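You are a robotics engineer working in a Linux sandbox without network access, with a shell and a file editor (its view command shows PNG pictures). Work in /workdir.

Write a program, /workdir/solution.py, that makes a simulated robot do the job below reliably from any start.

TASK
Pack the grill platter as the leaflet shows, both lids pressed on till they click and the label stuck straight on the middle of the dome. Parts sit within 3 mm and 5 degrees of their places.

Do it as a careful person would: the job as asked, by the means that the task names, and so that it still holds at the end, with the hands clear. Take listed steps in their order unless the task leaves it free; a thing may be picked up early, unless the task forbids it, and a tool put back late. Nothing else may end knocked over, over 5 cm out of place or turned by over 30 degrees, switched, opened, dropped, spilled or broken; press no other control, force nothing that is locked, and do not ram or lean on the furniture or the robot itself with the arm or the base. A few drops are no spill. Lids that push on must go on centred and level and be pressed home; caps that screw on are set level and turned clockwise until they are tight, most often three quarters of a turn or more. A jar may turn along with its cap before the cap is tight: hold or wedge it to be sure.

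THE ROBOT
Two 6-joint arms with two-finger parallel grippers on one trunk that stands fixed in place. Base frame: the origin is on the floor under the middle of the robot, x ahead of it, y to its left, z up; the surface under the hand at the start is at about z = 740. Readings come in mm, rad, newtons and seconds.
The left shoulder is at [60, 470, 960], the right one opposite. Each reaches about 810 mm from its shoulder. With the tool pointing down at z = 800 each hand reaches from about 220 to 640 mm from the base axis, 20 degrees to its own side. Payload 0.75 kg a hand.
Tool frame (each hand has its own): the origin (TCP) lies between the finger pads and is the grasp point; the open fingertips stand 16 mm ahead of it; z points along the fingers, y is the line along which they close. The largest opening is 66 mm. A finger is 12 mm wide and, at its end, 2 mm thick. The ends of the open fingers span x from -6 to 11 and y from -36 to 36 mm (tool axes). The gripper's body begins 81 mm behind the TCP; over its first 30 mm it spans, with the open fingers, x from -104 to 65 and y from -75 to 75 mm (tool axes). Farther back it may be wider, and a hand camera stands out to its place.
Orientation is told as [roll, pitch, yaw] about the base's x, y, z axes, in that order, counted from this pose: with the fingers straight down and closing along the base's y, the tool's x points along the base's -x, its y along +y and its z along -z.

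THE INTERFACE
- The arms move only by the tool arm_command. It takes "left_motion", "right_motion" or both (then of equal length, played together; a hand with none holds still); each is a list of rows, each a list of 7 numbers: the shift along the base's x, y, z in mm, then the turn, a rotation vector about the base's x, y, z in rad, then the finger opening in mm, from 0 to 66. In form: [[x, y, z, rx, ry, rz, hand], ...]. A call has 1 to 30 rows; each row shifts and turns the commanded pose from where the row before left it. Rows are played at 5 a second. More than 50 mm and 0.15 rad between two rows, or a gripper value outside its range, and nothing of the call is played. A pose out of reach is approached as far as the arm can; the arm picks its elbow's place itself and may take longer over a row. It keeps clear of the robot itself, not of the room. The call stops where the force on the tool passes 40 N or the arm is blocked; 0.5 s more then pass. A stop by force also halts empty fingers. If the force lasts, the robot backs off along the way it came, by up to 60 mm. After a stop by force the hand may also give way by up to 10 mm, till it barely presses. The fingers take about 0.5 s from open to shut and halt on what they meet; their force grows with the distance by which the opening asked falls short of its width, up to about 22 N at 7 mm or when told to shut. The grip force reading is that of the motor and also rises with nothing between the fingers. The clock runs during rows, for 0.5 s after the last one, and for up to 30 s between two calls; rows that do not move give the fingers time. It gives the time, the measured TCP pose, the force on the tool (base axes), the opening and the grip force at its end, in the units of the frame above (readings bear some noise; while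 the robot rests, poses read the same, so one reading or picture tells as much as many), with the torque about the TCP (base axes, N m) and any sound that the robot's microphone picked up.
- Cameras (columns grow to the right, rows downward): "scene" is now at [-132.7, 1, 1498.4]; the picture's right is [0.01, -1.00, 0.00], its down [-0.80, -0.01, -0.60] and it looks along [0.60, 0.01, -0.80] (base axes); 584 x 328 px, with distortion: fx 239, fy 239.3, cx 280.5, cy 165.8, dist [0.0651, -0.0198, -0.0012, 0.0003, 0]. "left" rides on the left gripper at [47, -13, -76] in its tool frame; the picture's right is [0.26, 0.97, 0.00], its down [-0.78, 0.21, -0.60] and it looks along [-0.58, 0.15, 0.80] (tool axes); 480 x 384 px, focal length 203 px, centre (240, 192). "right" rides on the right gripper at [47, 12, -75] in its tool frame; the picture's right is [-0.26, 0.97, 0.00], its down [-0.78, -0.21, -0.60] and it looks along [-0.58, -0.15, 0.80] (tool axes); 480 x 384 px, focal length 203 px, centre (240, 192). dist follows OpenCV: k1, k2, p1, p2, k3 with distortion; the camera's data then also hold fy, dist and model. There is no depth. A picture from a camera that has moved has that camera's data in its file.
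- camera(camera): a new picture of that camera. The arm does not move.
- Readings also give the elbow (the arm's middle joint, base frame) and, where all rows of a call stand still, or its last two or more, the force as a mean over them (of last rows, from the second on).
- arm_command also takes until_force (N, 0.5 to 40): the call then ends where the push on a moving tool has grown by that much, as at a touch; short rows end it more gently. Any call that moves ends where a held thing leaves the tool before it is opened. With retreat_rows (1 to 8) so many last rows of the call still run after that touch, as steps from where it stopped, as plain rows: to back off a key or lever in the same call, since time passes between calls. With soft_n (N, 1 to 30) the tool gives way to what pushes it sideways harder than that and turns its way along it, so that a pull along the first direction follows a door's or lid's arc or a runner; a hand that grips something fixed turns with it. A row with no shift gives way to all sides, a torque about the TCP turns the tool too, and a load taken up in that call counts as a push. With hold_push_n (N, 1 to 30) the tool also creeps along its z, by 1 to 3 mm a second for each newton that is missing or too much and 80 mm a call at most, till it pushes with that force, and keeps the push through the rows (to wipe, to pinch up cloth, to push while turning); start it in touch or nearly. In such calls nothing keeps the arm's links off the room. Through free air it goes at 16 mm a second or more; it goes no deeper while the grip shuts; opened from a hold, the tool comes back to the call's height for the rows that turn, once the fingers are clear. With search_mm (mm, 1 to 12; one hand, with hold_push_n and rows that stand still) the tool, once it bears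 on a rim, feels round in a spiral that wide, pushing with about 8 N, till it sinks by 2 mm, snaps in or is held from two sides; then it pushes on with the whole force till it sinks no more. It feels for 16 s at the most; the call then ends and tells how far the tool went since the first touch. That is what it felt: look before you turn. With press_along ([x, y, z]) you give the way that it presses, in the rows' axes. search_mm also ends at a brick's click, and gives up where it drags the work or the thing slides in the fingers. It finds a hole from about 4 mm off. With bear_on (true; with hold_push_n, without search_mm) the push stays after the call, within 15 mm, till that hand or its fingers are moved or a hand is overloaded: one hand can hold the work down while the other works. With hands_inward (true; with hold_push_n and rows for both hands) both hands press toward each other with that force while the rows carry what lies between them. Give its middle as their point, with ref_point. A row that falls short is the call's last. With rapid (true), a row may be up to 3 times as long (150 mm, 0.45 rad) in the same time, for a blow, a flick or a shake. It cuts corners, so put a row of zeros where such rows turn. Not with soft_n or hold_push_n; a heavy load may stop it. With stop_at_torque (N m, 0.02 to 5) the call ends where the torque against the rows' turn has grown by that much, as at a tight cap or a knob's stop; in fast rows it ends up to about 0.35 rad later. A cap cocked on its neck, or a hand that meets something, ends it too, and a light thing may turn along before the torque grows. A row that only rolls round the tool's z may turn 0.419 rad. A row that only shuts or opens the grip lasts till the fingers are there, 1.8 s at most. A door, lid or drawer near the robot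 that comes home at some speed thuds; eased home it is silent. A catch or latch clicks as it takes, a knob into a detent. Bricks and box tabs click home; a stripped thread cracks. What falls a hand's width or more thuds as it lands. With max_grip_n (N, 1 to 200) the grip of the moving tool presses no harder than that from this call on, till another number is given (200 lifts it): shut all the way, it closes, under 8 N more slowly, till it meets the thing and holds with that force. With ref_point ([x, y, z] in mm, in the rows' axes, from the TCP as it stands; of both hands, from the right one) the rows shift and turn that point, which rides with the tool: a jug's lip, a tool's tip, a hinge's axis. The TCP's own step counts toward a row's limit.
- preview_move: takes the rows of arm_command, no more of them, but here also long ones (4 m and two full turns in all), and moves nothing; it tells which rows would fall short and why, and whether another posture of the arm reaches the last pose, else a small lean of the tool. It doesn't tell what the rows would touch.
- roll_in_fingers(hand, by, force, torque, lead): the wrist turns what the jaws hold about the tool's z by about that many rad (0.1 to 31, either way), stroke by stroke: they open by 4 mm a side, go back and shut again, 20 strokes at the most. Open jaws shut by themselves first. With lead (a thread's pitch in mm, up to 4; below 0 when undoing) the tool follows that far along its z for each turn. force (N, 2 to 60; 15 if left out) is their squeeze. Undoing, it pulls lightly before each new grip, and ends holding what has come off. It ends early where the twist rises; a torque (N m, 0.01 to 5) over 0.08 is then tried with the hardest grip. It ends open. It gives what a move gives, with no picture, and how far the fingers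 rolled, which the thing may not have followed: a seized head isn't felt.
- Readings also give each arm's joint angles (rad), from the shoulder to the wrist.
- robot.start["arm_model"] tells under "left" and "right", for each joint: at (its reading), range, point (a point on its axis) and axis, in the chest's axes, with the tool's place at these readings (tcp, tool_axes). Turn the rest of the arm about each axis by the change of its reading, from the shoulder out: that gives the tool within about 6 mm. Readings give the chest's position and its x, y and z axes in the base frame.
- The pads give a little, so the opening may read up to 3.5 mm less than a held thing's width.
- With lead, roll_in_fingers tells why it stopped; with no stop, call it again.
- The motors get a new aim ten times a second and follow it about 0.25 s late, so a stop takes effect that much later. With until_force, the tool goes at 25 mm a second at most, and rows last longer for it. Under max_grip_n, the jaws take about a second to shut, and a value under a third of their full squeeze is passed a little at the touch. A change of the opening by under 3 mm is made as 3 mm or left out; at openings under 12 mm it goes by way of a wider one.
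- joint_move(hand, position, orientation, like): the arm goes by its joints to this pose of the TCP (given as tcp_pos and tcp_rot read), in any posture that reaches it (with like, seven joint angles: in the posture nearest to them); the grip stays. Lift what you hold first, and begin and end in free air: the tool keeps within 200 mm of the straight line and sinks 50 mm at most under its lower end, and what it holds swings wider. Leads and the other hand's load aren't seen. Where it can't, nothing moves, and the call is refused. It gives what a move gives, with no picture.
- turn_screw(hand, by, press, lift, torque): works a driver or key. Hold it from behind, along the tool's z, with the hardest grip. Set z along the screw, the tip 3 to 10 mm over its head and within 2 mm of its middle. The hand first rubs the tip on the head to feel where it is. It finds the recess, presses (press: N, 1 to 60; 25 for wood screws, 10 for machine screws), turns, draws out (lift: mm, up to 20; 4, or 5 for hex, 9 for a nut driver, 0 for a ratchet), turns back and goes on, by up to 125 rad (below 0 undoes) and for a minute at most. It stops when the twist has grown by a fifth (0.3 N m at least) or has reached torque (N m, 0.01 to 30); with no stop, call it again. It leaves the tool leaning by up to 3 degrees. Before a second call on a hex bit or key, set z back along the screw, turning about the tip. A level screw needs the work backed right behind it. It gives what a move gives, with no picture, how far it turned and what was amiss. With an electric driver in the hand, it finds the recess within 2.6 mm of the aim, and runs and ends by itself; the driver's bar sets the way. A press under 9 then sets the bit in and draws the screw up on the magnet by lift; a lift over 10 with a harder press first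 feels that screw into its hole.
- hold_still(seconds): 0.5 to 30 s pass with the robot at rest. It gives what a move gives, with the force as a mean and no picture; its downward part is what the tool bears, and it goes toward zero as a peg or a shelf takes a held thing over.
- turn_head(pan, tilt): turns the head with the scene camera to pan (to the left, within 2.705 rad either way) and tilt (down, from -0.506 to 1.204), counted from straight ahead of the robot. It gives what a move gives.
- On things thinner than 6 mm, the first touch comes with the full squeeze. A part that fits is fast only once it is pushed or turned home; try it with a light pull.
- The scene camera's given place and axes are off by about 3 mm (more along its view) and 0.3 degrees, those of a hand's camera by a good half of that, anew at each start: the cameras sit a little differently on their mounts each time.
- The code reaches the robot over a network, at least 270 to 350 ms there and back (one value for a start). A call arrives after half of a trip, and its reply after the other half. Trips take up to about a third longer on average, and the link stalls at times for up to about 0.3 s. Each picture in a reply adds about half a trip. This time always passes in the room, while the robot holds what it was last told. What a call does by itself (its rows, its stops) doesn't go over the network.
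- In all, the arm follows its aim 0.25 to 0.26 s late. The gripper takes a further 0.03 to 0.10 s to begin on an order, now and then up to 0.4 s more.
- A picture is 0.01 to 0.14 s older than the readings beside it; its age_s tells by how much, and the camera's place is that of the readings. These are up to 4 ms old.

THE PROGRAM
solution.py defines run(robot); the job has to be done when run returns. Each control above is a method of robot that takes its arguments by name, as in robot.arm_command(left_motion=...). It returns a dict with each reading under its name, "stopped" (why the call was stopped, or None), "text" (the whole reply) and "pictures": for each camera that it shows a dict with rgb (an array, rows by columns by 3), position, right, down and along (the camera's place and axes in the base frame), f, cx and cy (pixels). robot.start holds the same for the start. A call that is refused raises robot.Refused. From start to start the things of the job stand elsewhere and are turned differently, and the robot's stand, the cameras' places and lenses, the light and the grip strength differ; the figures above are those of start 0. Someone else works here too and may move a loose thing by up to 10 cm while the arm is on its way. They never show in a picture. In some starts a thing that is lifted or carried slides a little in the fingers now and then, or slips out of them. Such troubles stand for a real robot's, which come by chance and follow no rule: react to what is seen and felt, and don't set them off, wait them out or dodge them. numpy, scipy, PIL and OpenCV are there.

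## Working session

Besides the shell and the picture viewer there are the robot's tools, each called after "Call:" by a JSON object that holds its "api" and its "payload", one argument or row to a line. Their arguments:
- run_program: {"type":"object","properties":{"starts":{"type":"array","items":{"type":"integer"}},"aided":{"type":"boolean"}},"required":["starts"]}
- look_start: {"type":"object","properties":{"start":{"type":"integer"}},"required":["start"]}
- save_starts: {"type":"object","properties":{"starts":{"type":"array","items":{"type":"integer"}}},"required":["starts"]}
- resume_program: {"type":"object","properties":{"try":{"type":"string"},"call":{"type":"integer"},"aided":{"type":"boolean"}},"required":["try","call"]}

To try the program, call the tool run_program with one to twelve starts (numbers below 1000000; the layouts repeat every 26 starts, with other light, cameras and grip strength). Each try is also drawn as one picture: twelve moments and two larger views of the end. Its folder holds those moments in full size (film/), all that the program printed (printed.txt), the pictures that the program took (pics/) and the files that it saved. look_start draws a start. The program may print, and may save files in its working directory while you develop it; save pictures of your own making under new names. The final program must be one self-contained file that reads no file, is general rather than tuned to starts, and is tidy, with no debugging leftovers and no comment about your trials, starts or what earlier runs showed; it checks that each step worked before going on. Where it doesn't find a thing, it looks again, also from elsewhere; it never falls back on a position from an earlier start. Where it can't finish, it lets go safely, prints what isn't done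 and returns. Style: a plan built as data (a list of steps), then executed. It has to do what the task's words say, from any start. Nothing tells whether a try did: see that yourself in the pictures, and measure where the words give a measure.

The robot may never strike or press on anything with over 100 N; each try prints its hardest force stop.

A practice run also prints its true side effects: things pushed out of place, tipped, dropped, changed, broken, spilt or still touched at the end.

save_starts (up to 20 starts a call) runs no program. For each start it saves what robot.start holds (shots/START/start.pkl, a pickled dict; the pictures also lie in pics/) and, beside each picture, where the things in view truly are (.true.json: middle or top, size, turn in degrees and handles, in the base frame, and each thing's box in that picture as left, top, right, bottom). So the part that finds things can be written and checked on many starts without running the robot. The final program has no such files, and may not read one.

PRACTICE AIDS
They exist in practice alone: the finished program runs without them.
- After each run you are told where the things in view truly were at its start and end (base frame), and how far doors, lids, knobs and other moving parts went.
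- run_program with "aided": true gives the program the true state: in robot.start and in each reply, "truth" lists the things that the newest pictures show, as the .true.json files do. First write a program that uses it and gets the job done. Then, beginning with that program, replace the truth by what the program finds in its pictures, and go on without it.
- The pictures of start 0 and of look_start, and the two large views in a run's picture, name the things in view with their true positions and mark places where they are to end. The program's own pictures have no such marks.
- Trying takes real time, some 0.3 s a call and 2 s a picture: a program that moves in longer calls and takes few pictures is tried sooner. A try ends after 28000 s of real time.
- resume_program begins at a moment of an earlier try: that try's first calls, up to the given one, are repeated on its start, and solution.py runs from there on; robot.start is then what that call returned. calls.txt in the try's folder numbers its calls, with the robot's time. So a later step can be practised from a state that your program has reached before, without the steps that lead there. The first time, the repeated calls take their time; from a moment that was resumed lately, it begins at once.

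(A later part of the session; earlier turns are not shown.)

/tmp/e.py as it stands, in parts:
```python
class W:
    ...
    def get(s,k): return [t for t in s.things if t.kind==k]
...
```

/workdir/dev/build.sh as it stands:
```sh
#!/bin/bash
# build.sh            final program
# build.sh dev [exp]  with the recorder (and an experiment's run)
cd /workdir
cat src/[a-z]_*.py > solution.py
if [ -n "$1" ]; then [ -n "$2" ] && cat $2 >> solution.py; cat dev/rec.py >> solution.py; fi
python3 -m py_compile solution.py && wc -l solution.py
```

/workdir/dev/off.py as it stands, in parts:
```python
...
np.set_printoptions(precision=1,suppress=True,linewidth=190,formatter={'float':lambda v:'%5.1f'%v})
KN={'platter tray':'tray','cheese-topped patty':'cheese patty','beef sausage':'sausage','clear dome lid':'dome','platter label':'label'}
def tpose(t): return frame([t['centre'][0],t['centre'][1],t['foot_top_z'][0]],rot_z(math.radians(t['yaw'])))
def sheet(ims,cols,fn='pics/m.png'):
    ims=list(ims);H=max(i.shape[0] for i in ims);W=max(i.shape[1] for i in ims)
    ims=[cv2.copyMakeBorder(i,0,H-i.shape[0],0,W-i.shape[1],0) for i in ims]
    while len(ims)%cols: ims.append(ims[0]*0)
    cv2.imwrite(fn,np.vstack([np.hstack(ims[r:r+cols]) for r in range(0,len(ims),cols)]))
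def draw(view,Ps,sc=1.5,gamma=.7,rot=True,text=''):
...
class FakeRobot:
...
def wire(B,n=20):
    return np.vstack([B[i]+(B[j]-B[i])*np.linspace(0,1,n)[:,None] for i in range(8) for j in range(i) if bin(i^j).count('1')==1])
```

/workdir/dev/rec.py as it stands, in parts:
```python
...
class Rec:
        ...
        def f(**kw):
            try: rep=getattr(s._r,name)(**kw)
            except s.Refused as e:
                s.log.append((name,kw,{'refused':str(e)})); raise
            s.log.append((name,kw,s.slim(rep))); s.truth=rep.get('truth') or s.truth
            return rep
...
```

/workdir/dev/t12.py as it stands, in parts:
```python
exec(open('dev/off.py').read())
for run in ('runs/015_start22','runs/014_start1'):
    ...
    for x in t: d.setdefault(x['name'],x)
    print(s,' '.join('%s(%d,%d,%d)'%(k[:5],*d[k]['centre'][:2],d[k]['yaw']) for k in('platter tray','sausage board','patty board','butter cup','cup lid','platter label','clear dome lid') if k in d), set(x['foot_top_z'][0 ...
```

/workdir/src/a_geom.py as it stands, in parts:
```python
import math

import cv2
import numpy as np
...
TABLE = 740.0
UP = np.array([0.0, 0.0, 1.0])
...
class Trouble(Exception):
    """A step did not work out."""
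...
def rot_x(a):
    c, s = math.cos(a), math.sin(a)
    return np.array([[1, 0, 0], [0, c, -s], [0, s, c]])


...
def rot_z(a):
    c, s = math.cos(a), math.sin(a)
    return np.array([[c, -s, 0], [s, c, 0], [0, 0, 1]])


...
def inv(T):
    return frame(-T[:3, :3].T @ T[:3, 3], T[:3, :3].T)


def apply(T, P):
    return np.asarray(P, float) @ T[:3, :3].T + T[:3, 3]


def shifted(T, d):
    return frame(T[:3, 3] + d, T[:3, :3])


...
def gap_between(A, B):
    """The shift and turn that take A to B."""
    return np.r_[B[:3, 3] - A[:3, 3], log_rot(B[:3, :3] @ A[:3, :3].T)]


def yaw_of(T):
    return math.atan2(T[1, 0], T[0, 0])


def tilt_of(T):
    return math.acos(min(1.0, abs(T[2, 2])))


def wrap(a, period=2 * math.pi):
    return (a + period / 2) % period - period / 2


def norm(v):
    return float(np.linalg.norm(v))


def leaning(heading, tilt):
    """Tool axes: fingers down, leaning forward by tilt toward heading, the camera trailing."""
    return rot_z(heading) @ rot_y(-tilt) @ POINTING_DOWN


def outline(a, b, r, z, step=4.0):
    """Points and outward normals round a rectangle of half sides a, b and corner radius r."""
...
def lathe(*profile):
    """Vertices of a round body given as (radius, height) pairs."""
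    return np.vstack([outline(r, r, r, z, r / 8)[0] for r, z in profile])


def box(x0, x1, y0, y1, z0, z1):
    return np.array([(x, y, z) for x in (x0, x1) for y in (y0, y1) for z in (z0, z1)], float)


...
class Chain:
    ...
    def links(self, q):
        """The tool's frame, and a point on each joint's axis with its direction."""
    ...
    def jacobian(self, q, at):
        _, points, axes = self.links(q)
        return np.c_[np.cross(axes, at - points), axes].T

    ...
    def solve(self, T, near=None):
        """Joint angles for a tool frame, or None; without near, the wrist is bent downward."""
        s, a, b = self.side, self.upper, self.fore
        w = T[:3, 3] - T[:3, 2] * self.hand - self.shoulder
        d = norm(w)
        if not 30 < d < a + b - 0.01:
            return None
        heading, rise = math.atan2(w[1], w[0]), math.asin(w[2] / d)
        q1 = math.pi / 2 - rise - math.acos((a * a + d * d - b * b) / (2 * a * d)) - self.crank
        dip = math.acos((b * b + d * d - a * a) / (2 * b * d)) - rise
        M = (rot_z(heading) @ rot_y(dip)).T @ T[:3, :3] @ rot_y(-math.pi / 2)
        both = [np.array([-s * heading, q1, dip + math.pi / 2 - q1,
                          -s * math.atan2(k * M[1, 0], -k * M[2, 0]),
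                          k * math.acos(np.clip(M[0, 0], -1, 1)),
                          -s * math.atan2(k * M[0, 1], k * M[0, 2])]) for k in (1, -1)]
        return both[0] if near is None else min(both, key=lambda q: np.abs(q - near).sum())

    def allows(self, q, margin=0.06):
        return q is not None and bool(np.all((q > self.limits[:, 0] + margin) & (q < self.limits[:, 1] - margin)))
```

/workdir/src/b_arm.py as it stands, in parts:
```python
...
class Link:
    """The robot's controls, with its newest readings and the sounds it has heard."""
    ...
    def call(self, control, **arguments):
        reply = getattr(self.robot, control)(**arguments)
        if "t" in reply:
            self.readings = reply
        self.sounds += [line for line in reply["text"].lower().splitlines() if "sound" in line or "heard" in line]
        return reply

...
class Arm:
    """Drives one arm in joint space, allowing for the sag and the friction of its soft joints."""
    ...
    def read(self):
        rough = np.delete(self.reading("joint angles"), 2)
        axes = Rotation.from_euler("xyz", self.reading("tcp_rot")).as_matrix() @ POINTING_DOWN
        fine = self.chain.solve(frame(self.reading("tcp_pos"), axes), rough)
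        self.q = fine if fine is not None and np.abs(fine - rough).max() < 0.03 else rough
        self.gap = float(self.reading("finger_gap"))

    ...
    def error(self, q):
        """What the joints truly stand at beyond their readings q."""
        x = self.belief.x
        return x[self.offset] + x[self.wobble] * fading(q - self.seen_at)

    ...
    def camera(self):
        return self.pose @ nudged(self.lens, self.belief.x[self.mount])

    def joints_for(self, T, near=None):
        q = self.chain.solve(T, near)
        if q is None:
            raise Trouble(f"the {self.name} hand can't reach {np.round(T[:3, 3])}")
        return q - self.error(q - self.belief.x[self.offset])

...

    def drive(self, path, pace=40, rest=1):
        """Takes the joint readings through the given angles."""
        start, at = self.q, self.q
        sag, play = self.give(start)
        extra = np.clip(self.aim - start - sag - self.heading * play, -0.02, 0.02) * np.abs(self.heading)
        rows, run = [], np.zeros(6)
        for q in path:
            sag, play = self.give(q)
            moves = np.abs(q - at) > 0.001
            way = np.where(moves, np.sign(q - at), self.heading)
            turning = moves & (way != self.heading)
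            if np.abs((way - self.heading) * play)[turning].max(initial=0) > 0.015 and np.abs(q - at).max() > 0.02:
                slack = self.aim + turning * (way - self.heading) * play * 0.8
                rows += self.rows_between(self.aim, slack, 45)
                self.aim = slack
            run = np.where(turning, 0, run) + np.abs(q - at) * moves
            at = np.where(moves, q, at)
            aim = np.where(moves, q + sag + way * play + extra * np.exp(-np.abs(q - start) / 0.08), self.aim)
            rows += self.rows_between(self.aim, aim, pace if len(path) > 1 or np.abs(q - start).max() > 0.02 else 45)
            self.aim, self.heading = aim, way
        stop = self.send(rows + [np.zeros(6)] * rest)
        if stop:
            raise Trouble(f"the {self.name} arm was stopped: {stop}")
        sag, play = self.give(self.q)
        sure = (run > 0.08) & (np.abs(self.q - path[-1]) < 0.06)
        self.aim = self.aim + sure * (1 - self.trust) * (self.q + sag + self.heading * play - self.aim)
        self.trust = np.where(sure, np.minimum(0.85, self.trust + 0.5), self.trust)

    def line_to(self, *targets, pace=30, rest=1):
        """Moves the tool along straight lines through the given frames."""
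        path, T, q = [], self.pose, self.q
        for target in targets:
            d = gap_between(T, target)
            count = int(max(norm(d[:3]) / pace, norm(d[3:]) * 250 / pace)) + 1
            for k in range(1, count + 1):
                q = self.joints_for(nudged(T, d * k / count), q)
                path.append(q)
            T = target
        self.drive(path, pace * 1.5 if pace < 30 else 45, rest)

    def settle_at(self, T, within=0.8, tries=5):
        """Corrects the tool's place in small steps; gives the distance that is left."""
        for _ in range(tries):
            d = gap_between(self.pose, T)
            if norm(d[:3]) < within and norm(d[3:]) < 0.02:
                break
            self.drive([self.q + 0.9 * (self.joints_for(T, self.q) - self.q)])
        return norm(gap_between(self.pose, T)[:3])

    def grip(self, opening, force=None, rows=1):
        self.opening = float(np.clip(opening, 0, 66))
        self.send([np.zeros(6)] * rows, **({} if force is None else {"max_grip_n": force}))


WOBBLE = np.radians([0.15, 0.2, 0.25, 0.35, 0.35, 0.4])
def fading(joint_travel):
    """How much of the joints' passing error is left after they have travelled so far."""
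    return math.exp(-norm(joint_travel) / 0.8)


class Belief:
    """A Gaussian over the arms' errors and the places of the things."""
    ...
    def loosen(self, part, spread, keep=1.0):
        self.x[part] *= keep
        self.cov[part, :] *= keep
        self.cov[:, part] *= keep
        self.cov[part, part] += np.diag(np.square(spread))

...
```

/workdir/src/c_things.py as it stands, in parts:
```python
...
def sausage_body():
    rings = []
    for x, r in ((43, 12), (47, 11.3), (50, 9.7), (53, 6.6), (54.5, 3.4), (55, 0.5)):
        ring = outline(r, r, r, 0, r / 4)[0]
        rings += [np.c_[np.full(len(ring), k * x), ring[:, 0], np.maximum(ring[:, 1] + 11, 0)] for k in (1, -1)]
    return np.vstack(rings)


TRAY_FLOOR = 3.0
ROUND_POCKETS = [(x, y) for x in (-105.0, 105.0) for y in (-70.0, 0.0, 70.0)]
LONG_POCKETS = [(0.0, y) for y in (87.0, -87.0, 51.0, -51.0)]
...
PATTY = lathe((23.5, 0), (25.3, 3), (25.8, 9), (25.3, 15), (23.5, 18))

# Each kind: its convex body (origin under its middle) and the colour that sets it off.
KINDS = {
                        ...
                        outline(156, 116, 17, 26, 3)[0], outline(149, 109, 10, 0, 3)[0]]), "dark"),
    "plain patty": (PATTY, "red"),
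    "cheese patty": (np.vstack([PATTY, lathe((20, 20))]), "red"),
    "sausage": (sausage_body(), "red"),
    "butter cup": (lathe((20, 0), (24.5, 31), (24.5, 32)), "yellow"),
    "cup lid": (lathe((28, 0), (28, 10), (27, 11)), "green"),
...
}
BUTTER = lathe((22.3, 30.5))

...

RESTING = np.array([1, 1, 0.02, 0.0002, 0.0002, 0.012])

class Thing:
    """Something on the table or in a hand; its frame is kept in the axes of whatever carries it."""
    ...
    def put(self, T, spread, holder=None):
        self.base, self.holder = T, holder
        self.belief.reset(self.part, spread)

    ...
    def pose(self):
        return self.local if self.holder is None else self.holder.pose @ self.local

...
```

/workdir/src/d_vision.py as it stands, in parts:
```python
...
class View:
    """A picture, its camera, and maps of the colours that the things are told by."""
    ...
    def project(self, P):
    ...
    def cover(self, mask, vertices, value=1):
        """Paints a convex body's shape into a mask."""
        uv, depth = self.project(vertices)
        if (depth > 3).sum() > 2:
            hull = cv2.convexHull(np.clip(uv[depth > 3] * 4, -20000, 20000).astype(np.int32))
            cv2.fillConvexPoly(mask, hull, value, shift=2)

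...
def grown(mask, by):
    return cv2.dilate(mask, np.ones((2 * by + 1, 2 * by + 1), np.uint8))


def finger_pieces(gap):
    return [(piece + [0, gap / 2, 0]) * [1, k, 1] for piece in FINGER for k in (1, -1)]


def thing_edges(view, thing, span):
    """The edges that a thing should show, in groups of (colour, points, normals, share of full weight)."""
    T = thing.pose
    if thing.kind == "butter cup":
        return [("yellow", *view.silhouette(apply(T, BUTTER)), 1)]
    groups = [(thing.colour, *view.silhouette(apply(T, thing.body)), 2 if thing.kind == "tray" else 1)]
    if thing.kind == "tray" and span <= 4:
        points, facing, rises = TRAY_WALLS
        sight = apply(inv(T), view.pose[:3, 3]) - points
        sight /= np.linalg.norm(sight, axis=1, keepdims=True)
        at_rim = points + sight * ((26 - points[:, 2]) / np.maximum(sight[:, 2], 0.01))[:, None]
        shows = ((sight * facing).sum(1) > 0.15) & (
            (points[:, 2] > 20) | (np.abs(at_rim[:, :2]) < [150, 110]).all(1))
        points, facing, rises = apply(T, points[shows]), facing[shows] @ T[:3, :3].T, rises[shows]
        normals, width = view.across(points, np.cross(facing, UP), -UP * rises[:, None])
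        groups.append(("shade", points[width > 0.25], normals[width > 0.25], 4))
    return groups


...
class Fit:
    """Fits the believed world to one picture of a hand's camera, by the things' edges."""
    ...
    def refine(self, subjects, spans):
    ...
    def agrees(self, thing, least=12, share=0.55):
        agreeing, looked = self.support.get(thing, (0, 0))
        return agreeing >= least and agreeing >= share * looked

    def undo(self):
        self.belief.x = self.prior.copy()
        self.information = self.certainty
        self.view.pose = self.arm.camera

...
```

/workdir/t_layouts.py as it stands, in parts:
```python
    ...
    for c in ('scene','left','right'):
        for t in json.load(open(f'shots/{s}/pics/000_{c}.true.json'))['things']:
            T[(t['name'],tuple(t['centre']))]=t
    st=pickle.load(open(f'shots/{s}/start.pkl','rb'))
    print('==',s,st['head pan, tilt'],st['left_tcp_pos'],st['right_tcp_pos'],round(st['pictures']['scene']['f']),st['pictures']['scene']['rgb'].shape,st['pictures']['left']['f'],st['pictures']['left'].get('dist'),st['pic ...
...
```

```bash
cd /workdir && python3 - <<'E'
import re
p='src/a_geom.py'; s=open(p).read()
s=s.replace('''        """Joint angles for a tool frame, or None; without near, the wrist is bent downward."""''','''        """Joint angles for a tool frame, or None; without near, those that roll the forearm least."""''')
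s=s.replace('''        return both[0] if near is None else min(both, key=lambda q: np.abs(q - near).sum())''','''        return min(both, key=lambda q: abs(q[3]) if near is None else np.abs(q - near).sum())''')
s=s.replace("import math\n\nimport cv2","import itertools\nimport math\n\nimport cv2")
open(p,'w').write(s)
p='src/b_arm.py'; s=open(p).read()
a=s.index("    def settle_at("); b=s.index("    def grip(")
s=s[:a]+'''    def ease_to(self, T, point=(0, 0, 0), stiffness=40.0):
        """A short, exact move of a point of the tool.

        A heavy joint that has to start or turn back lands less surely than the wrist does,
        so the wrist takes over its part where that costs only a slight lean.
        """
        at = apply(self.pose, point)
        weights = np.r_[1, 1, 1, np.full(3, stiffness)]
        wanted = weights * np.r_[apply(T, point) - at, gap_between(self.pose, T)[3:]]
        J = weights[:, None] * self.chain.jacobian(self.q + self.error(self.q), at)
        scatter = 0.0025 * np.linalg.norm(J[:3, :3], axis=0)
        choices = []
        for heavy in itertools.product((0, 1), repeat=3):
            used = J * np.r_[heavy, 1, 1, 1]
            step = np.linalg.solve(used.T @ used + 30 * np.eye(6), used.T @ wanted)
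            unsure = np.where(np.sign(step[:3]) == self.heading[:3], 0.3, 1) * heavy * scatter
            choices.append((norm(J @ step - wanted) ** 2 + norm(unsure) ** 2, heavy, step))
        self.drive([self.q + min(choices)[2]], rest=3)

    def miss(self, T, point=(0, 0, 0)):
        return apply(T, point) - apply(self.pose, point)

    def settle_at(self, T, point=(0, 0, 0), within=0.7, height=1.5, tries=4, stiffness=40.0):
        """Eases a point of the tool to its place; gives the distance that is left sideways."""
        for _ in range(tries):
            d = self.miss(T, point)
            if norm(d[:2]) < within and abs(d[2]) < height:
                break
            self.ease_to(shifted(T, -UP * d[2] * (abs(d[2]) < height)), point, stiffness)
        return norm(self.miss(T, point)[:2])

'''+s[b:]
s=s.replace("def line_to(self, *targets, pace=30, rest=1):","def line_to(self, *targets, pace=30, rest=2):").replace("def drive(self, path, pace=40, rest=1):","def drive(self, path, pace=40, rest=2):")
open(p,'w').write(s)

p='src/c_things.py'; s=open(p).read()
a=s.index("# Each kind: its convex"); b=s.index("BUTTER = ")
s=s[:a]+'''DOME_TOP = 44.7
DOME_RIBS = [box(x - 10.3, x + 10.3, -38, 38, DOME_TOP, 62) for x in (-100, 100)]
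LABEL_ON_FEEDER = frame((0, -52.8, 75))

# Each kind: its convex body (origin under its middle) and the colour that sets it off.
KINDS = {
    "tray": (np.vstack([outline(159.8, 119.6, 20, 23.7, 3)[0], outline(159.8, 119.6, 20, 19, 3)[0],
                        outline(156, 116, 17, 26, 3)[0], outline(149, 109, 10, 0, 3)[0]]), "dark"),
    "plain patty": (PATTY, "red"),
    "cheese patty": (np.vstack([PATTY, lathe((20, 20))]), "red"),
    "sausage": (sausage_body(), "red"),
    "butter cup": (lathe((20, 0), (24.5, 31), (24.5, 32)), "yellow"),
    "cup lid": (lathe((28, 0), (28, 10), (27, 11)), "green"),
    "feeder": (box(-58.8, 58.8, -54.2, 54.2, 0, 71.7), "dark"),
    "dome": (np.vstack([outline(165, 125, 22, 0)[0], outline(148, 106, 12, DOME_TOP)[0]]), "light"),
    "patty board": (box(-130, 130, -95, 95, 0, 8), "light"),
    "sausage board": (box(-145, 145, -45, 45, 0, 8), "light"),
}

# The room that each kind takes, as rounded blocks: middle x, y, half sides, corner radius, top, wall if hollow.
BLOCKS = {
    "tray": [(0, 0, 150, 110, 10, TRAY_FLOOR, 0), (0, 0, 160, 120, 20, 26, 9)],
    "plain patty": [(0, 0, 26, 26, 26, 18, 0)],
    "cheese patty": [(0, 0, 26, 26, 26, 20, 0)],
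    "sausage": [(0, 0, 55, 12, 12, 15, 0), (0, 0, 51, 8, 8, 23, 0)],
    "butter cup": [(0, 0, 24.5, 24.5, 24.5, 32, 0)],
    "cup lid": [(0, 0, 28, 28, 28, 11, 0)],
    "feeder": [(0, -4, 60, 60, 0, 75, 0), (0, -52.8, 43, 36, 0, 76, 0)],
    "dome": [(0, 0, 165, 125, 22, 22, 0), (0, 0, 156, 115, 15, DOME_TOP, 0),
             (-100, 0, 10.3, 38, 2, 62, 0), (100, 0, 10.3, 38, 2, 62, 0)],
    "patty board": [(0, 0, 130, 95, 0, 8, 0)],
    "sausage board": [(0, 0, 145, 45, 0, 8, 0)],
}
'''+s[b:]
s=s.replace('''RESTING = np.array''','''# The rest of the hand: the fingers' rail, the two cameras and the motor, as x, y and z ranges.
HAND_BOXES = ((-20, 20, -75, 75, -103, -81), (22, 66, -28, 28, -100, -68),
              (-104, -28, -28, 28, -140, -105), (-32, 32, -36, 36, -215, -103))


def hand_shell():
    points = []
    for ranges in HAND_BOXES:
        low, high = np.array(ranges[::2]), np.array(ranges[1::2])
        grid = np.array(list(itertools.product(*(np.linspace(a, b, (b - a) // 24 + 2) for a, b in zip(low, high)))))
        points.append(grid[((grid == low) | (grid == high)).any(1)])
    return np.vstack(points)


HAND_SHELL = hand_shell()


def finger_shell(gap):
    return np.array([(x, side * (gap / 2 + y), 16 - back) for back in (0, 4, 8, 13, 19, 27, 38, 52, 68)
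                     for x in (-3 - back / 3, 3, 9 + back / 8 + max(0, back - 40) * 0.6)
                     for y in (0, 2 + back * 0.39) for side in (1, -1)])


def room_around(points, blocks):
    """Each point's distance from the nearest block, or from the table."""
    x, y, yaw, a, b, r, top, wall = blocks.T
    dx, dy = points[:, :1] - x, points[:, 1:2] - y
    u = np.abs(dx * np.cos(yaw) + dy * np.sin(yaw)) - a + r
    v = np.abs(dy * np.cos(yaw) - dx * np.sin(yaw)) - b + r
    beside = np.hypot(np.maximum(u, 0), np.maximum(v, 0)) + np.minimum(np.maximum(u, v), 0) - r
    beside = np.where(wall > 0, np.maximum(beside, -beside - wall), beside)
    above = points[:, 2:] - top
    room = np.where((beside > 0) & (above > 0), np.hypot(beside, above), np.maximum(beside, above))
    return np.minimum(room.min(1, initial=1000), points[:, 2] - TABLE)


RESTING = np.array''')
s+='''
    def blocks(self):
        T = self.pose
        return [(*apply(T, [x, y, 0])[:2], yaw_of(T), a, b, r, T[2, 3] + top, wall)
                for x, y, a, b, r, top, wall in BLOCKS[self.kind]]
'''
open(p,'w').write(s)
E
cat > src/e_world.py <<'E'


# ---------------------------------------------------------------- the world

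class Lost(Trouble):
    """A thing is not where it was believed to be."""


class World:
    """The robot and what it knows of the things around it."""

    def __init__(self, robot):
        self.link, self.belief = Link(robot), Belief()
        self.left, self.right = (Arm(self.link, name, self.belief) for name in ("left", "right"))
        self.arms = (self.left, self.right)
        self.things = []
        for arm in self.arms:
            fit = Fit(arm, View(robot.start["pictures"][arm.name], arm.camera), [])
            fit.refine([None], (14, 9, 5, 3, 2))
            fit.keep()

    def all(self, kind):
        return [thing for thing in self.things if thing.kind == kind]

    def the(self, kind):
        if not self.all(kind):
            raise Lost(f"no {kind} is in sight")
        return self.all(kind)[0]

    def other(self, arm):
        return self.right if arm is self.left else self.left

    def blocks(self, *without):
        return np.array([block for thing in self.things if thing.holder is None and thing not in without
                         for block in thing.blocks()]).reshape(-1, 8)

    # ---- looking

    def view_from(self, arm):
        picture = self.link.picture(arm.name)
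        for each in self.arms:
            each.read()
            keep = fading(each.q - each.seen_at)
            self.belief.loosen(each.wobble, WOBBLE * math.sqrt(1 - keep ** 2) + 1e-5, keep)
            each.seen_at = each.q
        view = View(picture, arm.camera)
        for piece in finger_pieces(arm.gap):
            view.cover(view.hidden, apply(arm.pose, piece))
        view.hidden = grown(view.hidden, 3)
        view.hidden |= arm_mask(view, self.other(arm))
        return view

    def look(self, arm, spans=(12, 7, 4, 2.5, 2)):
        """Takes a picture with a hand's camera and brings the belief into line with it."""
        view = self.view_from(arm)
        subjects = [thing for thing in self.things if "board" not in thing.kind]
        fit = Fit(arm, view, subjects)
        fit.refine(subjects, spans)
        amiss = [thing for thing in subjects if fit.denies(thing)]
        if amiss:
            fit.undo()
            fit.refine([thing for thing in subjects if thing not in amiss], spans)
        fit.keep()
        return fit

    # ---- getting about

    def shell(self, arm, gap=None):
        """Points on the hand and on what it holds, in the tool's frame."""
        parts = [HAND_SHELL, finger_shell(arm.gap if gap is None else gap)]
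        if arm.held:
            parts.append(apply(arm.held.local, arm.held.body[::max(1, len(arm.held.body) // 60)]))
        return np.vstack(parts)

    def travel(self, arm, T, room=25.0, pace=40):
        """Takes the tool to a frame in free air, by the joints, rising over whatever is in the way."""
        goal = arm.joints_for(T)
        if not arm.chain.allows(goal, 0.02):
            raise Trouble(f"the {arm.name} arm's joints don't allow {np.round(T[:3, 3])}")
        count = int(np.abs(goal - arm.q).max() / 0.06) + 2
        path = [arm.q + (goal - arm.q) * k / count for k in range(count + 1)]
        shell, blocks = self.shell(arm, max(arm.gap, arm.opening)), self.blocks()
        poses = [arm.chain.tool(q + arm.error(q)) for q in path]
        ends = [min(room, room_around(apply(poses[k], shell), blocks).min()) for k in (0, -1)]
        lifts = np.zeros(count + 1)
        for k in range(1, count):
            needed = min(room, ends[0] + 12 * k, ends[1] + 12 * (count - k))
            while room_around(apply(poses[k], shell) + UP * lifts[k], blocks).min() < needed - 1:
                lifts[k] += 5
        apart = np.abs(np.subtract.outer(np.arange(count + 1), np.arange(count + 1)))
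        lifts = np.maximum(0, (lifts - 6 * np.maximum(apart - 1, 0)).max(1) * lifts.any())
        lifts[-1] = 0
        for k in np.nonzero(lifts)[0]:
            rise = np.linalg.lstsq(arm.chain.jacobian(path[k], poses[k][:3, 3])[:, 1:3][:3], UP, rcond=None)[0]
            raised = arm.chain.solve(shifted(arm.chain.tool(path[k]), UP * lifts[k]), path[k])
            near = raised is not None and np.abs(raised - path[k]).max() < 0.6
            path[k] = raised if near else path[k] + np.r_[0, np.clip(rise * lifts[k], -0.3, 0.3), 0, 0, 0]
        arm.drive(path[1:], pace)

    def rest(self, arm):
        """Takes an arm out of the way of the other one and of the head's camera."""
        side = arm.chain.side
        T = frame((270, 470 * side, 1060), leaning(-0.2 * side, 0.3))
        if norm(arm.miss(T)) > 60:
            self.travel(arm, T, 40)

    def rise(self, arm, by, pace=15):
        arm.line_to(shifted(arm.pose, UP * by), pace=pace)
E
python3 - <<'E'
p='/workdir/src/d_vision.py'; s=open(p).read()
s=s.replace('''def thing_edges(''','''def arm_mask(view, arm):
    """Where an arm and its hand stand in a picture."""
    mask = np.zeros_like(view.hidden)
    tool, joints, _ = arm.chain.links(arm.q + arm.error(arm.q))
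    for piece in [box(*ranges) for ranges in HAND_BOXES] + finger_pieces(arm.gap):
        view.cover(mask, apply(tool, piece))
    for a, b in ((joints[0] - 120 * UP, joints[0]), (joints[0], joints[2]), (joints[2], joints[3])):
        for t in np.linspace(0, 1, 9):
            view.cover(mask, box(-42, 42, -42, 42, -42, 42) + a + (b - a) * t)
    return grown(mask, 4)


def thing_edges(''')
s=s.replace('''    if thing.kind == "butter cup":
        return''','''    if thing.kind == "dome":
        return []
    if thing.kind == "butter cup":
        return''')
s=s.replace('''    def undo(self):''','''    def denies(self, thing):
        agreeing, looked = self.support.get(thing, (0, 0))
        return looked >= 10 and agreeing < 0.35 * looked

    def undo(self):''')
open(p,'w').write(s)
E
cat > src/g_moves.py <<'E'


# ---------------------------------------------------------------- choosing grasps

class Grip:
    """How a kind is taken: its width, the opening before, the squeeze, the height of the contact
    and of the lowest fingertip, and the turn that leaves it looking the same."""

    def __init__(self, width, opening, force, level, low, period):
        self.width, self.opening, self.force = width, opening, force
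        self.level, self.low, self.period = level, low, period

    def frame(self, heading, tilt, roll=0.0):
        """The tool's frame in the thing's."""
        R = rot_z(heading) @ rot_x(roll) @ leaning(0, tilt)
        drop = 6 * abs(R[2, 0]) + self.width / 2 * abs(R[2, 1])
        depth = max(2.0, (self.level - self.low - drop) / -R[2, 2])
        return frame(UP * self.level - R @ [3, 0, 16 - depth], R)


GRIPS = {
    "plain patty": Grip(51.5, 66, 4.5, 12, 4.5, math.pi / 2),
    "cheese patty": Grip(51.5, 66, 4.5, 12, 4.5, math.pi / 2),
    "sausage": Grip(24, 44, 4.5, 11, 5.0, math.pi),
    "butter cup": Grip(49, 66, 4.5, 29, 17, 0),
    "cup lid": Grip(56, 66, 6.0, 8, 2.5, 0),
}
TILTS = np.radians([0, 8, 15, 21, 27, 32, 37, 41])
NO_WAY = 1000.0


def strain(arm, T):
    """How ill a tool frame suits an arm."""
    stretch = max(arm.chain.stretch(T), arm.chain.stretch(shifted(T, 70 * UP)))
    q = arm.chain.solve(T) if stretch < 0.975 else None
    if not arm.chain.allows(q, 0.07):
        return NO_WAY
    to_limit = np.minimum(q - arm.chain.limits[:, 0], arm.chain.limits[:, 1] - q)
    return (max(0, stretch - 0.9) / 0.05) ** 2 + (np.maximum(0, 1 - to_limit / 0.25) ** 2).sum() * 3 + (
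        q[5] / 2.5) ** 4 + 0.3 * max(0, 0.5 - abs(q[4])) / 0.1


def crowding(T, gap, blocks):
    """How near the hand comes to other things."""
    fingers = room_around(apply(T, finger_shell(gap)), blocks).min()
    body = room_around(apply(T, HAND_SHELL), blocks).min()
    if fingers < -0.5 or body < 5:
        return NO_WAY
    return max(0, 1 - fingers / 4) * 4 + max(0, 1 - body / 18) * 6


class Leg:
    """One carry: an arm, its grasp, and the turn about the upright with which the thing is set down."""

    def __init__(self, cost=NO_WAY, arm=None, grasp=None, turn=0.0):
        self.cost, self.arm, self.grasp, self.turn = cost, arm, grasp, turn


def best_leg(world, arm, thing, source, goal):
    """The easiest way for one arm to take a thing from one frame to another."""
    grip = GRIPS[thing.kind]
    if max(norm(T[:2, 3] - arm.chain.shoulder[:2]) for T in (source, goal)) > 735:
        return Leg()
    source = frame(source[:3, 3], rot_z(yaw_of(source)))
    blocks = world.blocks(thing)
    if thing.kind == "sausage":
        headings, rolls, tilts = np.radians([0, 180]), np.radians([0, -7, 7, -14, 14]), np.r_[TILTS, -TILTS[1:]]
    else:
        headings, rolls, tilts = np.radians(np.arange(0, 360, 10)), [0], TILTS
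    turns = np.arange(0, 6.28, grip.period or math.radians(10))
    best = Leg()
    for tilt, roll in sorted(itertools.product(tilts, rolls), key=lambda pair: abs(pair[0]) + 3 * abs(pair[1])):
        lean = (tilt / 0.4) ** 2 + (roll / 0.12) ** 2
        if lean >= best.cost:
            continue
        costs = {}

        def cost_at(end, heading):
            key = (end is goal, round(math.degrees(heading)) % 360)
            if key not in costs:
                T = end @ grip.frame(heading, tilt, roll)
                cost = strain(arm, T)
                if lean + cost < best.cost:
                    cost += crowding(T, grip.width + 7 if end is goal else grip.opening, blocks)
                costs[key] = cost
            return costs[key]

        for heading in headings:
            if lean + cost_at(source, heading) < best.cost:
                for turn in turns:
                    turned = wrap(yaw_of(goal) + turn - yaw_of(source))
                    cost = lean + cost_at(source, heading) + cost_at(goal, heading + turn) + 0.5 * abs(turned)
                    cost += 2.0 * bool(turn and thing.kind.endswith("patty"))
                    if cost < best.cost:
                        best = Leg(cost, arm, grip.frame(heading, tilt, roll), turn)
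    return best


def waysides(world, thing):
    """Free, level places where a thing may be set down for the other hand, the most suitable first."""
    radius = 62 if thing.kind == "sausage" else 40
    rim = np.vstack([outline(r, r, r, 0, 10)[0] for r in (radius, radius / 2, 1)])
    blocks = world.blocks(thing)
    tray = world.the("tray").pose
    places = [(np.array([x, y, z]), fuss) for x in range(240, 600, 15) for y in range(-180, 181, 15)
              for z, fuss in ((TABLE + 8, 0), (TABLE, 60 if GRIPS[thing.kind].period else 0))]
    if thing.kind.endswith("patty"):
        places += [(apply(tray, [*pocket, TRAY_FLOOR]), 25) for pocket in ROUND_POCKETS]
    found = []
    for place, fuss in places:
        far = max(norm(place[:2] - arm.chain.shoulder[:2]) for arm in world.arms)
        in_pocket = fuss == 25
        if far < 715 and room_around(place + rim * (0.6 if in_pocket else 1) + UP * 6, blocks).min() > 4:
            if room_around(place + rim * 0.7, blocks).max() < 1:
                found.append((max(far, 600) + fuss + 0.1 * norm(place - thing.place), place))
    chosen = []
    for _, place in sorted(found, key=lambda pair: pair[0]):
        if len(chosen) < 6 and all(norm(place - other) > 35 for other in chosen):
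            chosen.append(place)
    return chosen


def next_leg(world, thing, goal):
    """The next carry toward a goal, and the frame at which it ends if that is a wayside."""
    direct = min((best_leg(world, arm, thing, thing.pose, goal) for arm in world.arms), key=lambda leg: leg.cost)
    best = (direct.cost, direct, None)
    if direct.cost > 9:
        giver = min(world.arms, key=lambda arm: norm(thing.place - arm.chain.shoulder))
        for place in waysides(world, thing):
            stop = frame(place, goal[:3, :3])
            first = best_leg(world, giver, thing, thing.pose, stop)
            if first.cost < best[0]:
                cost = first.cost + best_leg(world, world.other(giver), thing, stop, goal).cost + 4
                best = min(best, (cost, first, stop), key=lambda way: way[0])
            if best[0] < 12:
                break
    if best[0] >= NO_WAY:
        raise Trouble(f"no hand can bring the {thing.kind} to its place")
    return best[1:]


# ---------------------------------------------------------------- picking and placing

def level(T):
    return frame(T[:3, 3], rot_z(yaw_of(T)))


def pick(world, arm, thing, grasp):
    """Takes a thing with the given grasp and lifts it clear."""
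    grip = GRIPS[thing.kind]
    tips = (3, 0, 12)
    top = thing.body[:, 2].max()
    world.rest(world.other(arm))
    arm.opening = grip.opening
    world.travel(arm, shifted(level(thing.pose) @ grasp, UP * (top + 50)))
    for height in (top + 8, None):
        if not world.look(arm).agrees(thing, share=0.45):
            raise Lost(f"the {thing.kind} isn't where it was")
        if height:
            arm.line_to(shifted(level(thing.pose) @ grasp, UP * height), pace=15)
    goal = level(thing.pose) @ grasp
    arm.settle_at(shifted(goal, UP * (top + 8)), tips, within=2.0, height=8, tries=2)
    arm.ease_to(goal, tips)
    if arm.settle_at(goal, tips, within=1.5, height=1.2, tries=3) > 4 or arm.miss(goal, tips)[2] < -3.5:
        raise Trouble(f"the fingers didn't get round the {thing.kind}")
    arm.grip(0, grip.force, rows=3)
    if abs(arm.gap - grip.width + 1) > 4.5:
        raise Lost(f"the fingers shut to {arm.gap:.0f} mm on the {thing.kind}")
    take_in_hand(arm, thing, grip.level)
    world.rise(arm, 35)
    check_in_hand(world, arm)


def take_in_hand(arm, thing, height):
    local = inv(arm.pose) @ thing.pose
    local[1, 3] -= apply(local, [0, 0, height])[1]
    thing.put(local, [1.5, 0.4, 1.5, 0.015, 0.03, 0.015], arm)
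    arm.held = thing


def check_in_hand(world, arm, spans=(12, 7, 4, 2.5, 2)):
    """Looks how the thing sits in the fingers now, for it may have slid."""
    thing = arm.held
    world.belief.loosen(thing.part, [1.5, 0.2, 1.5, 0.004, 0.02, 0.004])
    fit = world.look(arm, spans)
    if arm.gap < GRIPS[thing.kind].width - 8 or not fit.agrees(thing, least=8, share=0.4):
        raise Lost(f"the {thing.kind} has left the fingers")
    return fit


def let_go(world, arm, spread=2.5, wider=8):
    thing, arm.held = arm.held, None
    if thing:
        thing.put(level(thing.pose), RESTING * [spread, spread, 1, 1, 1, 3])
    arm.grip(arm.gap + wider, rows=2)


def place(world, arm, goal, clear=7.0, sink=1.0):
    """Sets the held thing down at the frame that goal() gives, steering by the hand's camera."""
    thing = arm.held

    def tool_at(height):
        # A round thing's turn about its own upright doesn't show, so only its lean is mended.
        return shifted(goal(), UP * height) @ inv(thing.local)

    world.travel(arm, tool_at(45), room=15, pace=30)
    check_in_hand(world, arm)
    arm.line_to(tool_at(clear + 3), pace=12)
    for _ in range(4):
        check_in_hand(world, arm, (7, 4, 2.5, 2))
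        foot = thing.local[:3, 3]
        off = norm(arm.miss(tool_at(clear), foot)[:2])
        arm.settle_at(tool_at(clear), foot, height=4)
        if off < 2.0:
            break
    arm.ease_to(tool_at(-sink), foot)
    arm.settle_at(tool_at(-sink), foot, within=1.0, height=2.0 + sink, tries=2)
    height = goal()[2, 3]
    let_go(world, arm)
    thing.base[2, 3] = height
    world.rise(arm, thing.body[:, 2].max() + 25)


def bring(world, thing, goal, tolerance=2.4):
    """Gets a thing to the frame that goal() gives, by way of the other hand if need be."""
    for _ in range(5):
        leg, stop = next_leg(world, thing, goal())
        end = goal if stop is None else (lambda: stop)
        pick(world, leg.arm, thing, leg.grasp)
        place(world, leg.arm, lambda: end() @ frame(R=rot_z(leg.turn)))
        world.belief.loosen(world.the("tray").part, RESTING * 0.15)
        if not world.look(leg.arm).agrees(thing, share=0.45):
            raise Lost(f"the {thing.kind} isn't where it was set down")
        if stop is None and norm(thing.place[:2] - goal()[:2, 3]) < tolerance:
            return
    raise Trouble(f"the {thing.kind} won't sit in its place")
E
cat > dev/w1.py <<'E'


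KN={'platter tray':'tray','cheese-topped patty':'cheese patty','beef sausage':'sausage','clear dome lid':'dome','platter label':'label','label feeder':'feeder'}
def tpose(t): return frame([t['centre'][0],t['centre'][1],t['foot_top_z'][0]],rot_z(math.radians(t['yaw'])))
def truth_things(w,truth,sp=.4):
    for t in truth:
        k=KN.get(t['name'],t['name']); T=tpose(t)
        if k=='feeder': continue
        if k=='label': k='feeder'; T=T@inv(LABEL_ON_FEEDER)
        th=Thing(k,w.belief); th.put(T,RESTING*sp); w.things.append(th)
def aimed(eye,target):
    d=np.array(target,float)-eye; h=math.atan2(d[1],d[0]); dip=math.atan2(-d[2],math.hypot(d[0],d[1]))
    R=leaning(h,math.pi/2-dip-0.35); return frame(np.array(eye)-R@[47,0,-76],R)
def aided_world(robot):
    w=World(robot)
    for a in w.arms: w.rest(a)
    w.link.call('turn_head',pan=0.15,tilt=0.85); w.link.picture('scene')
    truth_things(w,robot.truth)
    for a in w.arms:
        s=a.chain.side
        w.travel(a,frame([380,160*s,930],leaning(-0.5*s,0.1))); w.look(a,(30,20,12,7,4,2.5,2))
        w.travel(a,frame([400,120*s,860],leaning(-0.9*s,0.2))); w.look(a); w.rest(a)
    return w
def tr(robot,*names):
    for t in robot.truth:
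        if any(n in t['name'] for n in names): print('   truth',t['name'],t['centre'],t['size'],t['yaw'],t['tilt'],t['foot_top_z'])
E
cat > dev/trace.py <<'E'


def _trace():
    g=globals()
    def n(w): return len(w.link.robot.log)-1
    look0=World.look
    def look(w,a,*A,**K):
        b=a.pose; f=look0(w,a,*A,**K); d=gap_between(b,a.pose)
        out='%d look %s'%(n(w),a.name[0]); out+=' %s %s'%(d[:3],np.degrees(d[3:]))
        out+=' '+' '.join('%s%d/%d'%(t.kind[:2],*f.support[t]) for t in f.support if t and f.support[t][1]>=10 and (t is a.held or t.kind in('tray','dome','label') or f.support[t][0]<.6*f.support[t][1]))
        print(' ',out); return f
    World.look=look
    ease0=Arm.ease_to
    def ease(a,T,point=(0,0,0),*A,**K):
        m=a.miss(T,point); ease0(a,T,point,*A,**K); print('   ',len(a.link.robot.log)-1,'ease',m,'->',a.miss(T,point),'%.1fdeg'%np.degrees(norm(gap_between(a.pose,T)[3:])))
    Arm.ease_to=ease
    def err(w,th):
        c=[t for t in (w.link.robot.truth or []) if KN.get(t['name'],t['name'])==th.kind]
        if not c: return ''
        t=min(c,key=lambda t:norm(np.array(t['centre'])-th.place)); return 'truth %s z%.0f yaw %.0f tilt %s'%(np.array(t['centre'][:2])-th.place[:2],t['foot_top_z'][0],t['yaw'],t['tilt'])
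    pick0=pick
    def pick1(w,a,th,G):
        T=th.pose@G; print(n(w),'PICK',a.name,th.kind,th.place,'tilt %.0f'%np.degrees(tilt_of(T)),'stretch %.3f'%a.chain.stretch(T)); pick0(w,a,th,G)
        d=gap_between(inv(G),th.local); print('   held gap %.1f'%a.gap,d[:3],np.degrees(d[3:]),err(w,th))
    g['pick']=pick1
    bring0=bring
    def bring1(w,th,goal,*A,**K):
        bring0(w,th,goal,*A,**K); print(n(w),'DONE',th.kind,'off',th.place-goal()[:3,3],err(w,th))
    g['bring']=bring1
_trace()
E
cat > dev/exp7.py <<'E'
def run(robot):
    w=aided_world(robot); tray=w.the('tray')
    steps=[('plain patty',p) for p in((-105,70),(-105,-70),(105,0))]+[('cheese patty',p) for p in((-105,0),(105,70),(105,-70))]+[('sausage',p) for p in LONG_POCKETS]+[('butter cup',(0,0))]
    for kind,p in steps:
        th=min((t for t in w.all(kind) if not t.packed),key=lambda t:norm(t.place-w.left.chain.shoulder))
        bring(w,th,lambda:tray.pose@frame([*p,TRAY_FLOOR])); th.packed=True
    for a in w.arms: w.rest(a)
    w.link.picture('scene')
E
cat > dev/x.sh <<'E'
#!/bin/bash
cd /workdir; cat dev/w1.py dev/trace.py $1 > /tmp/e.py && dev/build.sh dev /tmp/e.py
E
chmod +x dev/x.sh; sed -i "s/^KN=.*$//; s/^def tpose.*$//" dev/rec.py; dev/x.sh dev/exp7.py
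cat > dev/t13.py <<'E'
exec(open('dev/off.py').read()); exec(open('dev/w1.py').read())
import json
def alltruth(s):
    out=[]
    for c in('scene','left','right'):
        for t in json.load(open(f'shots/{s}/pics/000_{c}.true.json'))['things']:
            if t['centre'] not in [o['centre'] for o in out]: out.append(t)
    def mid(ks,name,z):
        P=[t for t in out if t['name'] in ks]
        if name not in [t['name'] for t in out]:
            c=np.mean([t['centre'] for t in P],0); out.append(dict(name=name,centre=list(c),yaw=P[0]['yaw'],foot_top_z=[740,748]))
    mid(('plain patty','cheese-topped patty'),'patty board',8); mid(('beef sausage',),'sausage board',8)
    return out
if __name__=='__main__':
  for s in map(int,sys.argv[1:]):
    st=pickle.load(open(f'shots/{s}/start.pkl','rb')); w=World(FakeRobot(st)); truth_things(w,alltruth(s)); tray=w.the('tray'); t0=time.time(); out=[]
    steps=[('plain patty',p) for p in((-105,70),(-105,-70),(105,0))]+[('cheese patty',p) for p in((-105,0),(105,70),(105,-70))]+[('sausage',p) for p in LONG_POCKETS]+[('butter cup',(0,0)),('cup lid',(0,0))]
    for kind,p in steps:
        c=[t for t in w.all(kind) if not t.packed]
        if not c: out.append('none'); continue
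        th=min(c,key=lambda t:norm(t.place-w.left.chain.shoulder)); goal=tray.pose@frame([*p,TRAY_FLOOR+(28 if kind=='cup lid' else 0)]); o=kind[:2]+':'
        for k in range(3):
            try: leg,stop=next_leg(w,th,goal)
            except Trouble as e: o+='FAIL'; break
            o+='%s%.0f/%.0f'%(leg.arm.name[0],np.degrees(tilt_of(leg.grasp)),leg.cost)+('' if stop is None else '>%d>'%(stop[2,3]-740))+('t' if leg.turn and 'patty' in kind else '')
            th.put((goal if stop is None else stop)@frame(R=rot_z(leg.turn)),RESTING)
            if stop is None: break
        th.packed=True; out.append(o)
    print(s,'%.0fs'%(time.time()-t0),' '.join(out))
E
python3 dev/t13.py 0 1 2 3 4 5 6 7 8 9 10 11 12 > /tmp/a.txt & python3 dev/t13.py 13 14 15 16 17 18 19 20 21 22 23 24 25 > /tmp/b.txt; wait; cat /tmp/a.txt /tmp/b.txt
```

```text
1245 solution.py
0 1s pl:l8/0 pl:l32/3 pl:r0/0>8>l15/0 ch:l21/1 ch:l37/4 ch:r37/9 sa:l11/4 sa:l7/3 sa:l7/1 sa:l0/1 bu:l37/3 cu:FAIL
1 2s pl:l15/1 pl:l37/6t pl:r0/0>8>l15/0 ch:l27/2 ch:r0/0>8>l27/1 ch:r32/7 sa:l11/4 sa:l7/3 sa:l7/1 sa:l0/1 bu:l32/3 cu:r41/8>8>l0/2
2 1s pl:l15/1 pl:l32/6 pl:r0/0>8>l15/0 ch:l32/3 ch:r0/0>8>l21/1 ch:r37/7 sa:l7/4 sa:l7/2 sa:l0/1 sa:l0/1 bu:l41/6 cu:FAIL
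3 1s pl:l15/1 pl:l32/6 pl:r0/0>8>l21/1 ch:l27/2 ch:l41/7 ch:r37/7 sa:l22/8 sa:l7/3 sa:l11/2 sa:l0/1 bu:l37/5 cu:FAIL
4 1s pl:l37/4 pl:r15/1>3>l15/1 pl:r32/2 ch:r15/1>3>l15/1 ch:r37/8 ch:r15/1 sa:l22/6 sa:l7/3 sa:l17/2 sa:l0/1 bu:r8/0>8>l8/0 cu:r41/8
5 2s pl:l8/0 pl:l32/3 pl:r0/0>8>l15/1 ch:l21/1 ch:l37/4 ch:r32/5 sa:l28/5 sa:l7/3 sa:l11/2 sa:l0/1 bu:l37/3 cu:r37/7>8>l0/2
6 1s pl:l8/0 pl:l32/4 pl:r0/0>8>l15/0 ch:l21/1 ch:l37/5 ch:r37/7 sa:l7/3 sa:l7/3 sa:l0/1 sa:l0/1 bu:l32/2 cu:FAIL
7 1s pl:l8/0 pl:l27/5 pl:r0/0>8>l15/0 ch:l21/1 ch:l37/5 ch:r32/8 sa:l7/3 sa:l7/2 sa:l0/1 sa:l0/1 bu:l41/6 cu:FAIL
8 1s pl:l15/1 pl:l37/6t pl:r0/0>8>l15/0 ch:l21/2 ch:r0/0>8>l21/1 ch:r37/7 sa:l7/4 sa:l7/3 sa:l7/1 sa:l0/1 bu:l32/3 cu:FAIL
9 1s pl:l15/0 pl:l27/4 pl:r0/0>8>l15/0 ch:l27/2 ch:l41/5 ch:r32/6 sa:l11/4 sa:l7/2 sa:l11/1 sa:l0/1 bu:l37/4 cu:FAIL
10 1s pl:l8/0 pl:l32/3 pl:r0/0>8>l15/0 ch:l21/1 ch:l37/4 ch:r27/6 sa:l7/4 sa:l7/3 sa:l0/1 sa:l0/1 bu:l32/3 cu:FAIL
11 2s pl:r0/0>0>l21/1 pl:r0/0>0>l15/0 pl:r21/2 ch:r0/0>0>l15/0 ch:r32/3 ch:r8/0 sa:FAIL sa:l17/3 sa:l33/8 sa:l15/2 bu:r37/4 cu:r37/6
12 1s pl:l8/0 pl:l27/3 pl:r0/0>8>l15/0 ch:l21/1 ch:l37/4 ch:r37/8 sa:l11/4 sa:l7/2 sa:l7/1 sa:l0/1 bu:l27/2 cu:FAIL
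13 2s pl:l27/2 pl:r0/0>8>l27/3 pl:r0/0>8>l27/2 ch:l37/5 ch:r0/0>8>l41/5 ch:r27/5 sa:l20/12 sa:l7/2 sa:l22/4 sa:l0/1 bu:r21/1>8>l15/0 cu:r41/9>0>l15/2
14 1s pl:r0/0>0>l21/1 pl:r0/0>0>l15/0 pl:r21/2 ch:r0/0>0>l15/0 ch:r32/4 ch:r8/0 sa:FAIL sa:l11/3 sa:l28/6 sa:l8/2 bu:r41/5 cu:r41/7
15 2s pl:l15/1 pl:l41/7t pl:r0/0>8>l15/0 ch:l27/2 ch:r0/0>8>l27/2 ch:r37/7 sa:l17/6 sa:l7/3 sa:l11/1 sa:l0/1 bu:l37/4 cu:r41/7>8>l0/2
16 1s pl:l15/1 pl:l37/6 pl:r41/6 ch:l27/2 ch:r0/0>8>l27/2 ch:r32/5 sa:l28/5 sa:l7/3 sa:l11/1 sa:l0/1 bu:l32/3 cu:r37/8>8>l0/2
17 1s pl:l0/0 pl:l21/2 pl:l41/6 ch:l15/0 ch:l32/2 ch:r37/7 sa:l7/3 sa:l7/3 sa:l0/1 sa:l0/1 bu:l27/2 cu:l37/6
18 1s pl:l15/1 pl:l37/5 pl:r0/0>8>l15/1 ch:l21/2 ch:l41/6 ch:r37/8 sa:l17/5 sa:l7/3 sa:l11/2 sa:l0/1 bu:l37/5 cu:r41/8>8>l0/2
19 2s pl:l15/0 pl:l32/4 pl:r0/0>8>l15/0 ch:l21/1 ch:l37/5 ch:r32/6 sa:l11/4 sa:l7/3 sa:l8/1 sa:l0/1 bu:l32/3 cu:r37/7>8>l0/2
20 1s pl:l8/0 pl:l27/3 pl:l41/6 ch:l15/1 ch:l32/3 ch:r27/6 sa:l7/3 sa:l7/3 sa:l0/1 sa:l0/1 bu:l37/4 cu:r37/7>8>l8/2
21 2s pl:l27/2 pl:r0/0>8>l27/2 pl:r32/2 ch:l37/4 ch:r0/0>8>l41/5 ch:r15/1 sa:l28/8 sa:l7/3 sa:l17/3 sa:l0/1 bu:r0/0>8>l15/0 cu:r21/4>8>l15/2
22 1s pl:l0/0 pl:l21/2 pl:l41/5 ch:l15/0 ch:l32/2 ch:r32/6 sa:l7/4 sa:l7/2 sa:l0/1 sa:l0/1 bu:l37/4 cu:FAIL
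23 1s pl:l8/0 pl:l27/3 pl:r0/0>8>l15/0 ch:l21/1 ch:l37/4 ch:r37/7 sa:l28/5 sa:l7/3 sa:l7/1 sa:l0/1 bu:l32/2 cu:FAIL
24 1s pl:l8/0 pl:l32/3 pl:r0/0>8>l15/0 ch:l15/1 ch:l37/4 ch:r32/6 sa:l7/4 sa:l7/3 sa:l0/1 sa:l0/1 bu:l27/2 cu:r15/4>8>l15/2
25 2s pl:l8/0 pl:l32/3 pl:r0/0>8>l15/0 ch:l21/1 ch:l37/5 ch:r32/6 sa:l11/4 sa:l7/2 sa:l7/1 sa:l0/1 bu:l32/2 cu:r41/11>8>l0/2
```

```bash
cd /workdir && cat > dev/t11.py <<'E'
exec(open('dev/off.py').read())
D=pickle.load(open('dev/hand.pkl','rb'))
lens=frame([47,12,-75],np.array([[-0.26,0.97,0],[-0.78,-0.21,-0.6],[-0.58,-0.15,0.8]]).T)
ims=[]
for i in (1,2,3,5,6,7):
    pic,cam,T,gap,q=D[i]; v=View(pic,cam)
    Ps=[(apply(T@lens,wire(box(-13,13,-13,13,-20,-2),40)),(0,0,255)),(apply(T,wire(box(-20,20,-75,75,-103,-81),60)),(0,255,0)),(apply(T,wire(box(-104,-60,-25,25,-135,-103),60)),(255,0,255))]
    im=draw(v,Ps,sc=4,gamma=.5)
    c=v.project(apply(T,[[0,0,-85]]))[0][0]; c=((v.size-c)*4).astype(int)
    ims.append(im[max(0,c[1]-190):c[1]+150,max(0,c[0]-330):c[0]+330])
sheet(ims,2)
E
python3 dev/t11.py
```

```text
(no output)
```

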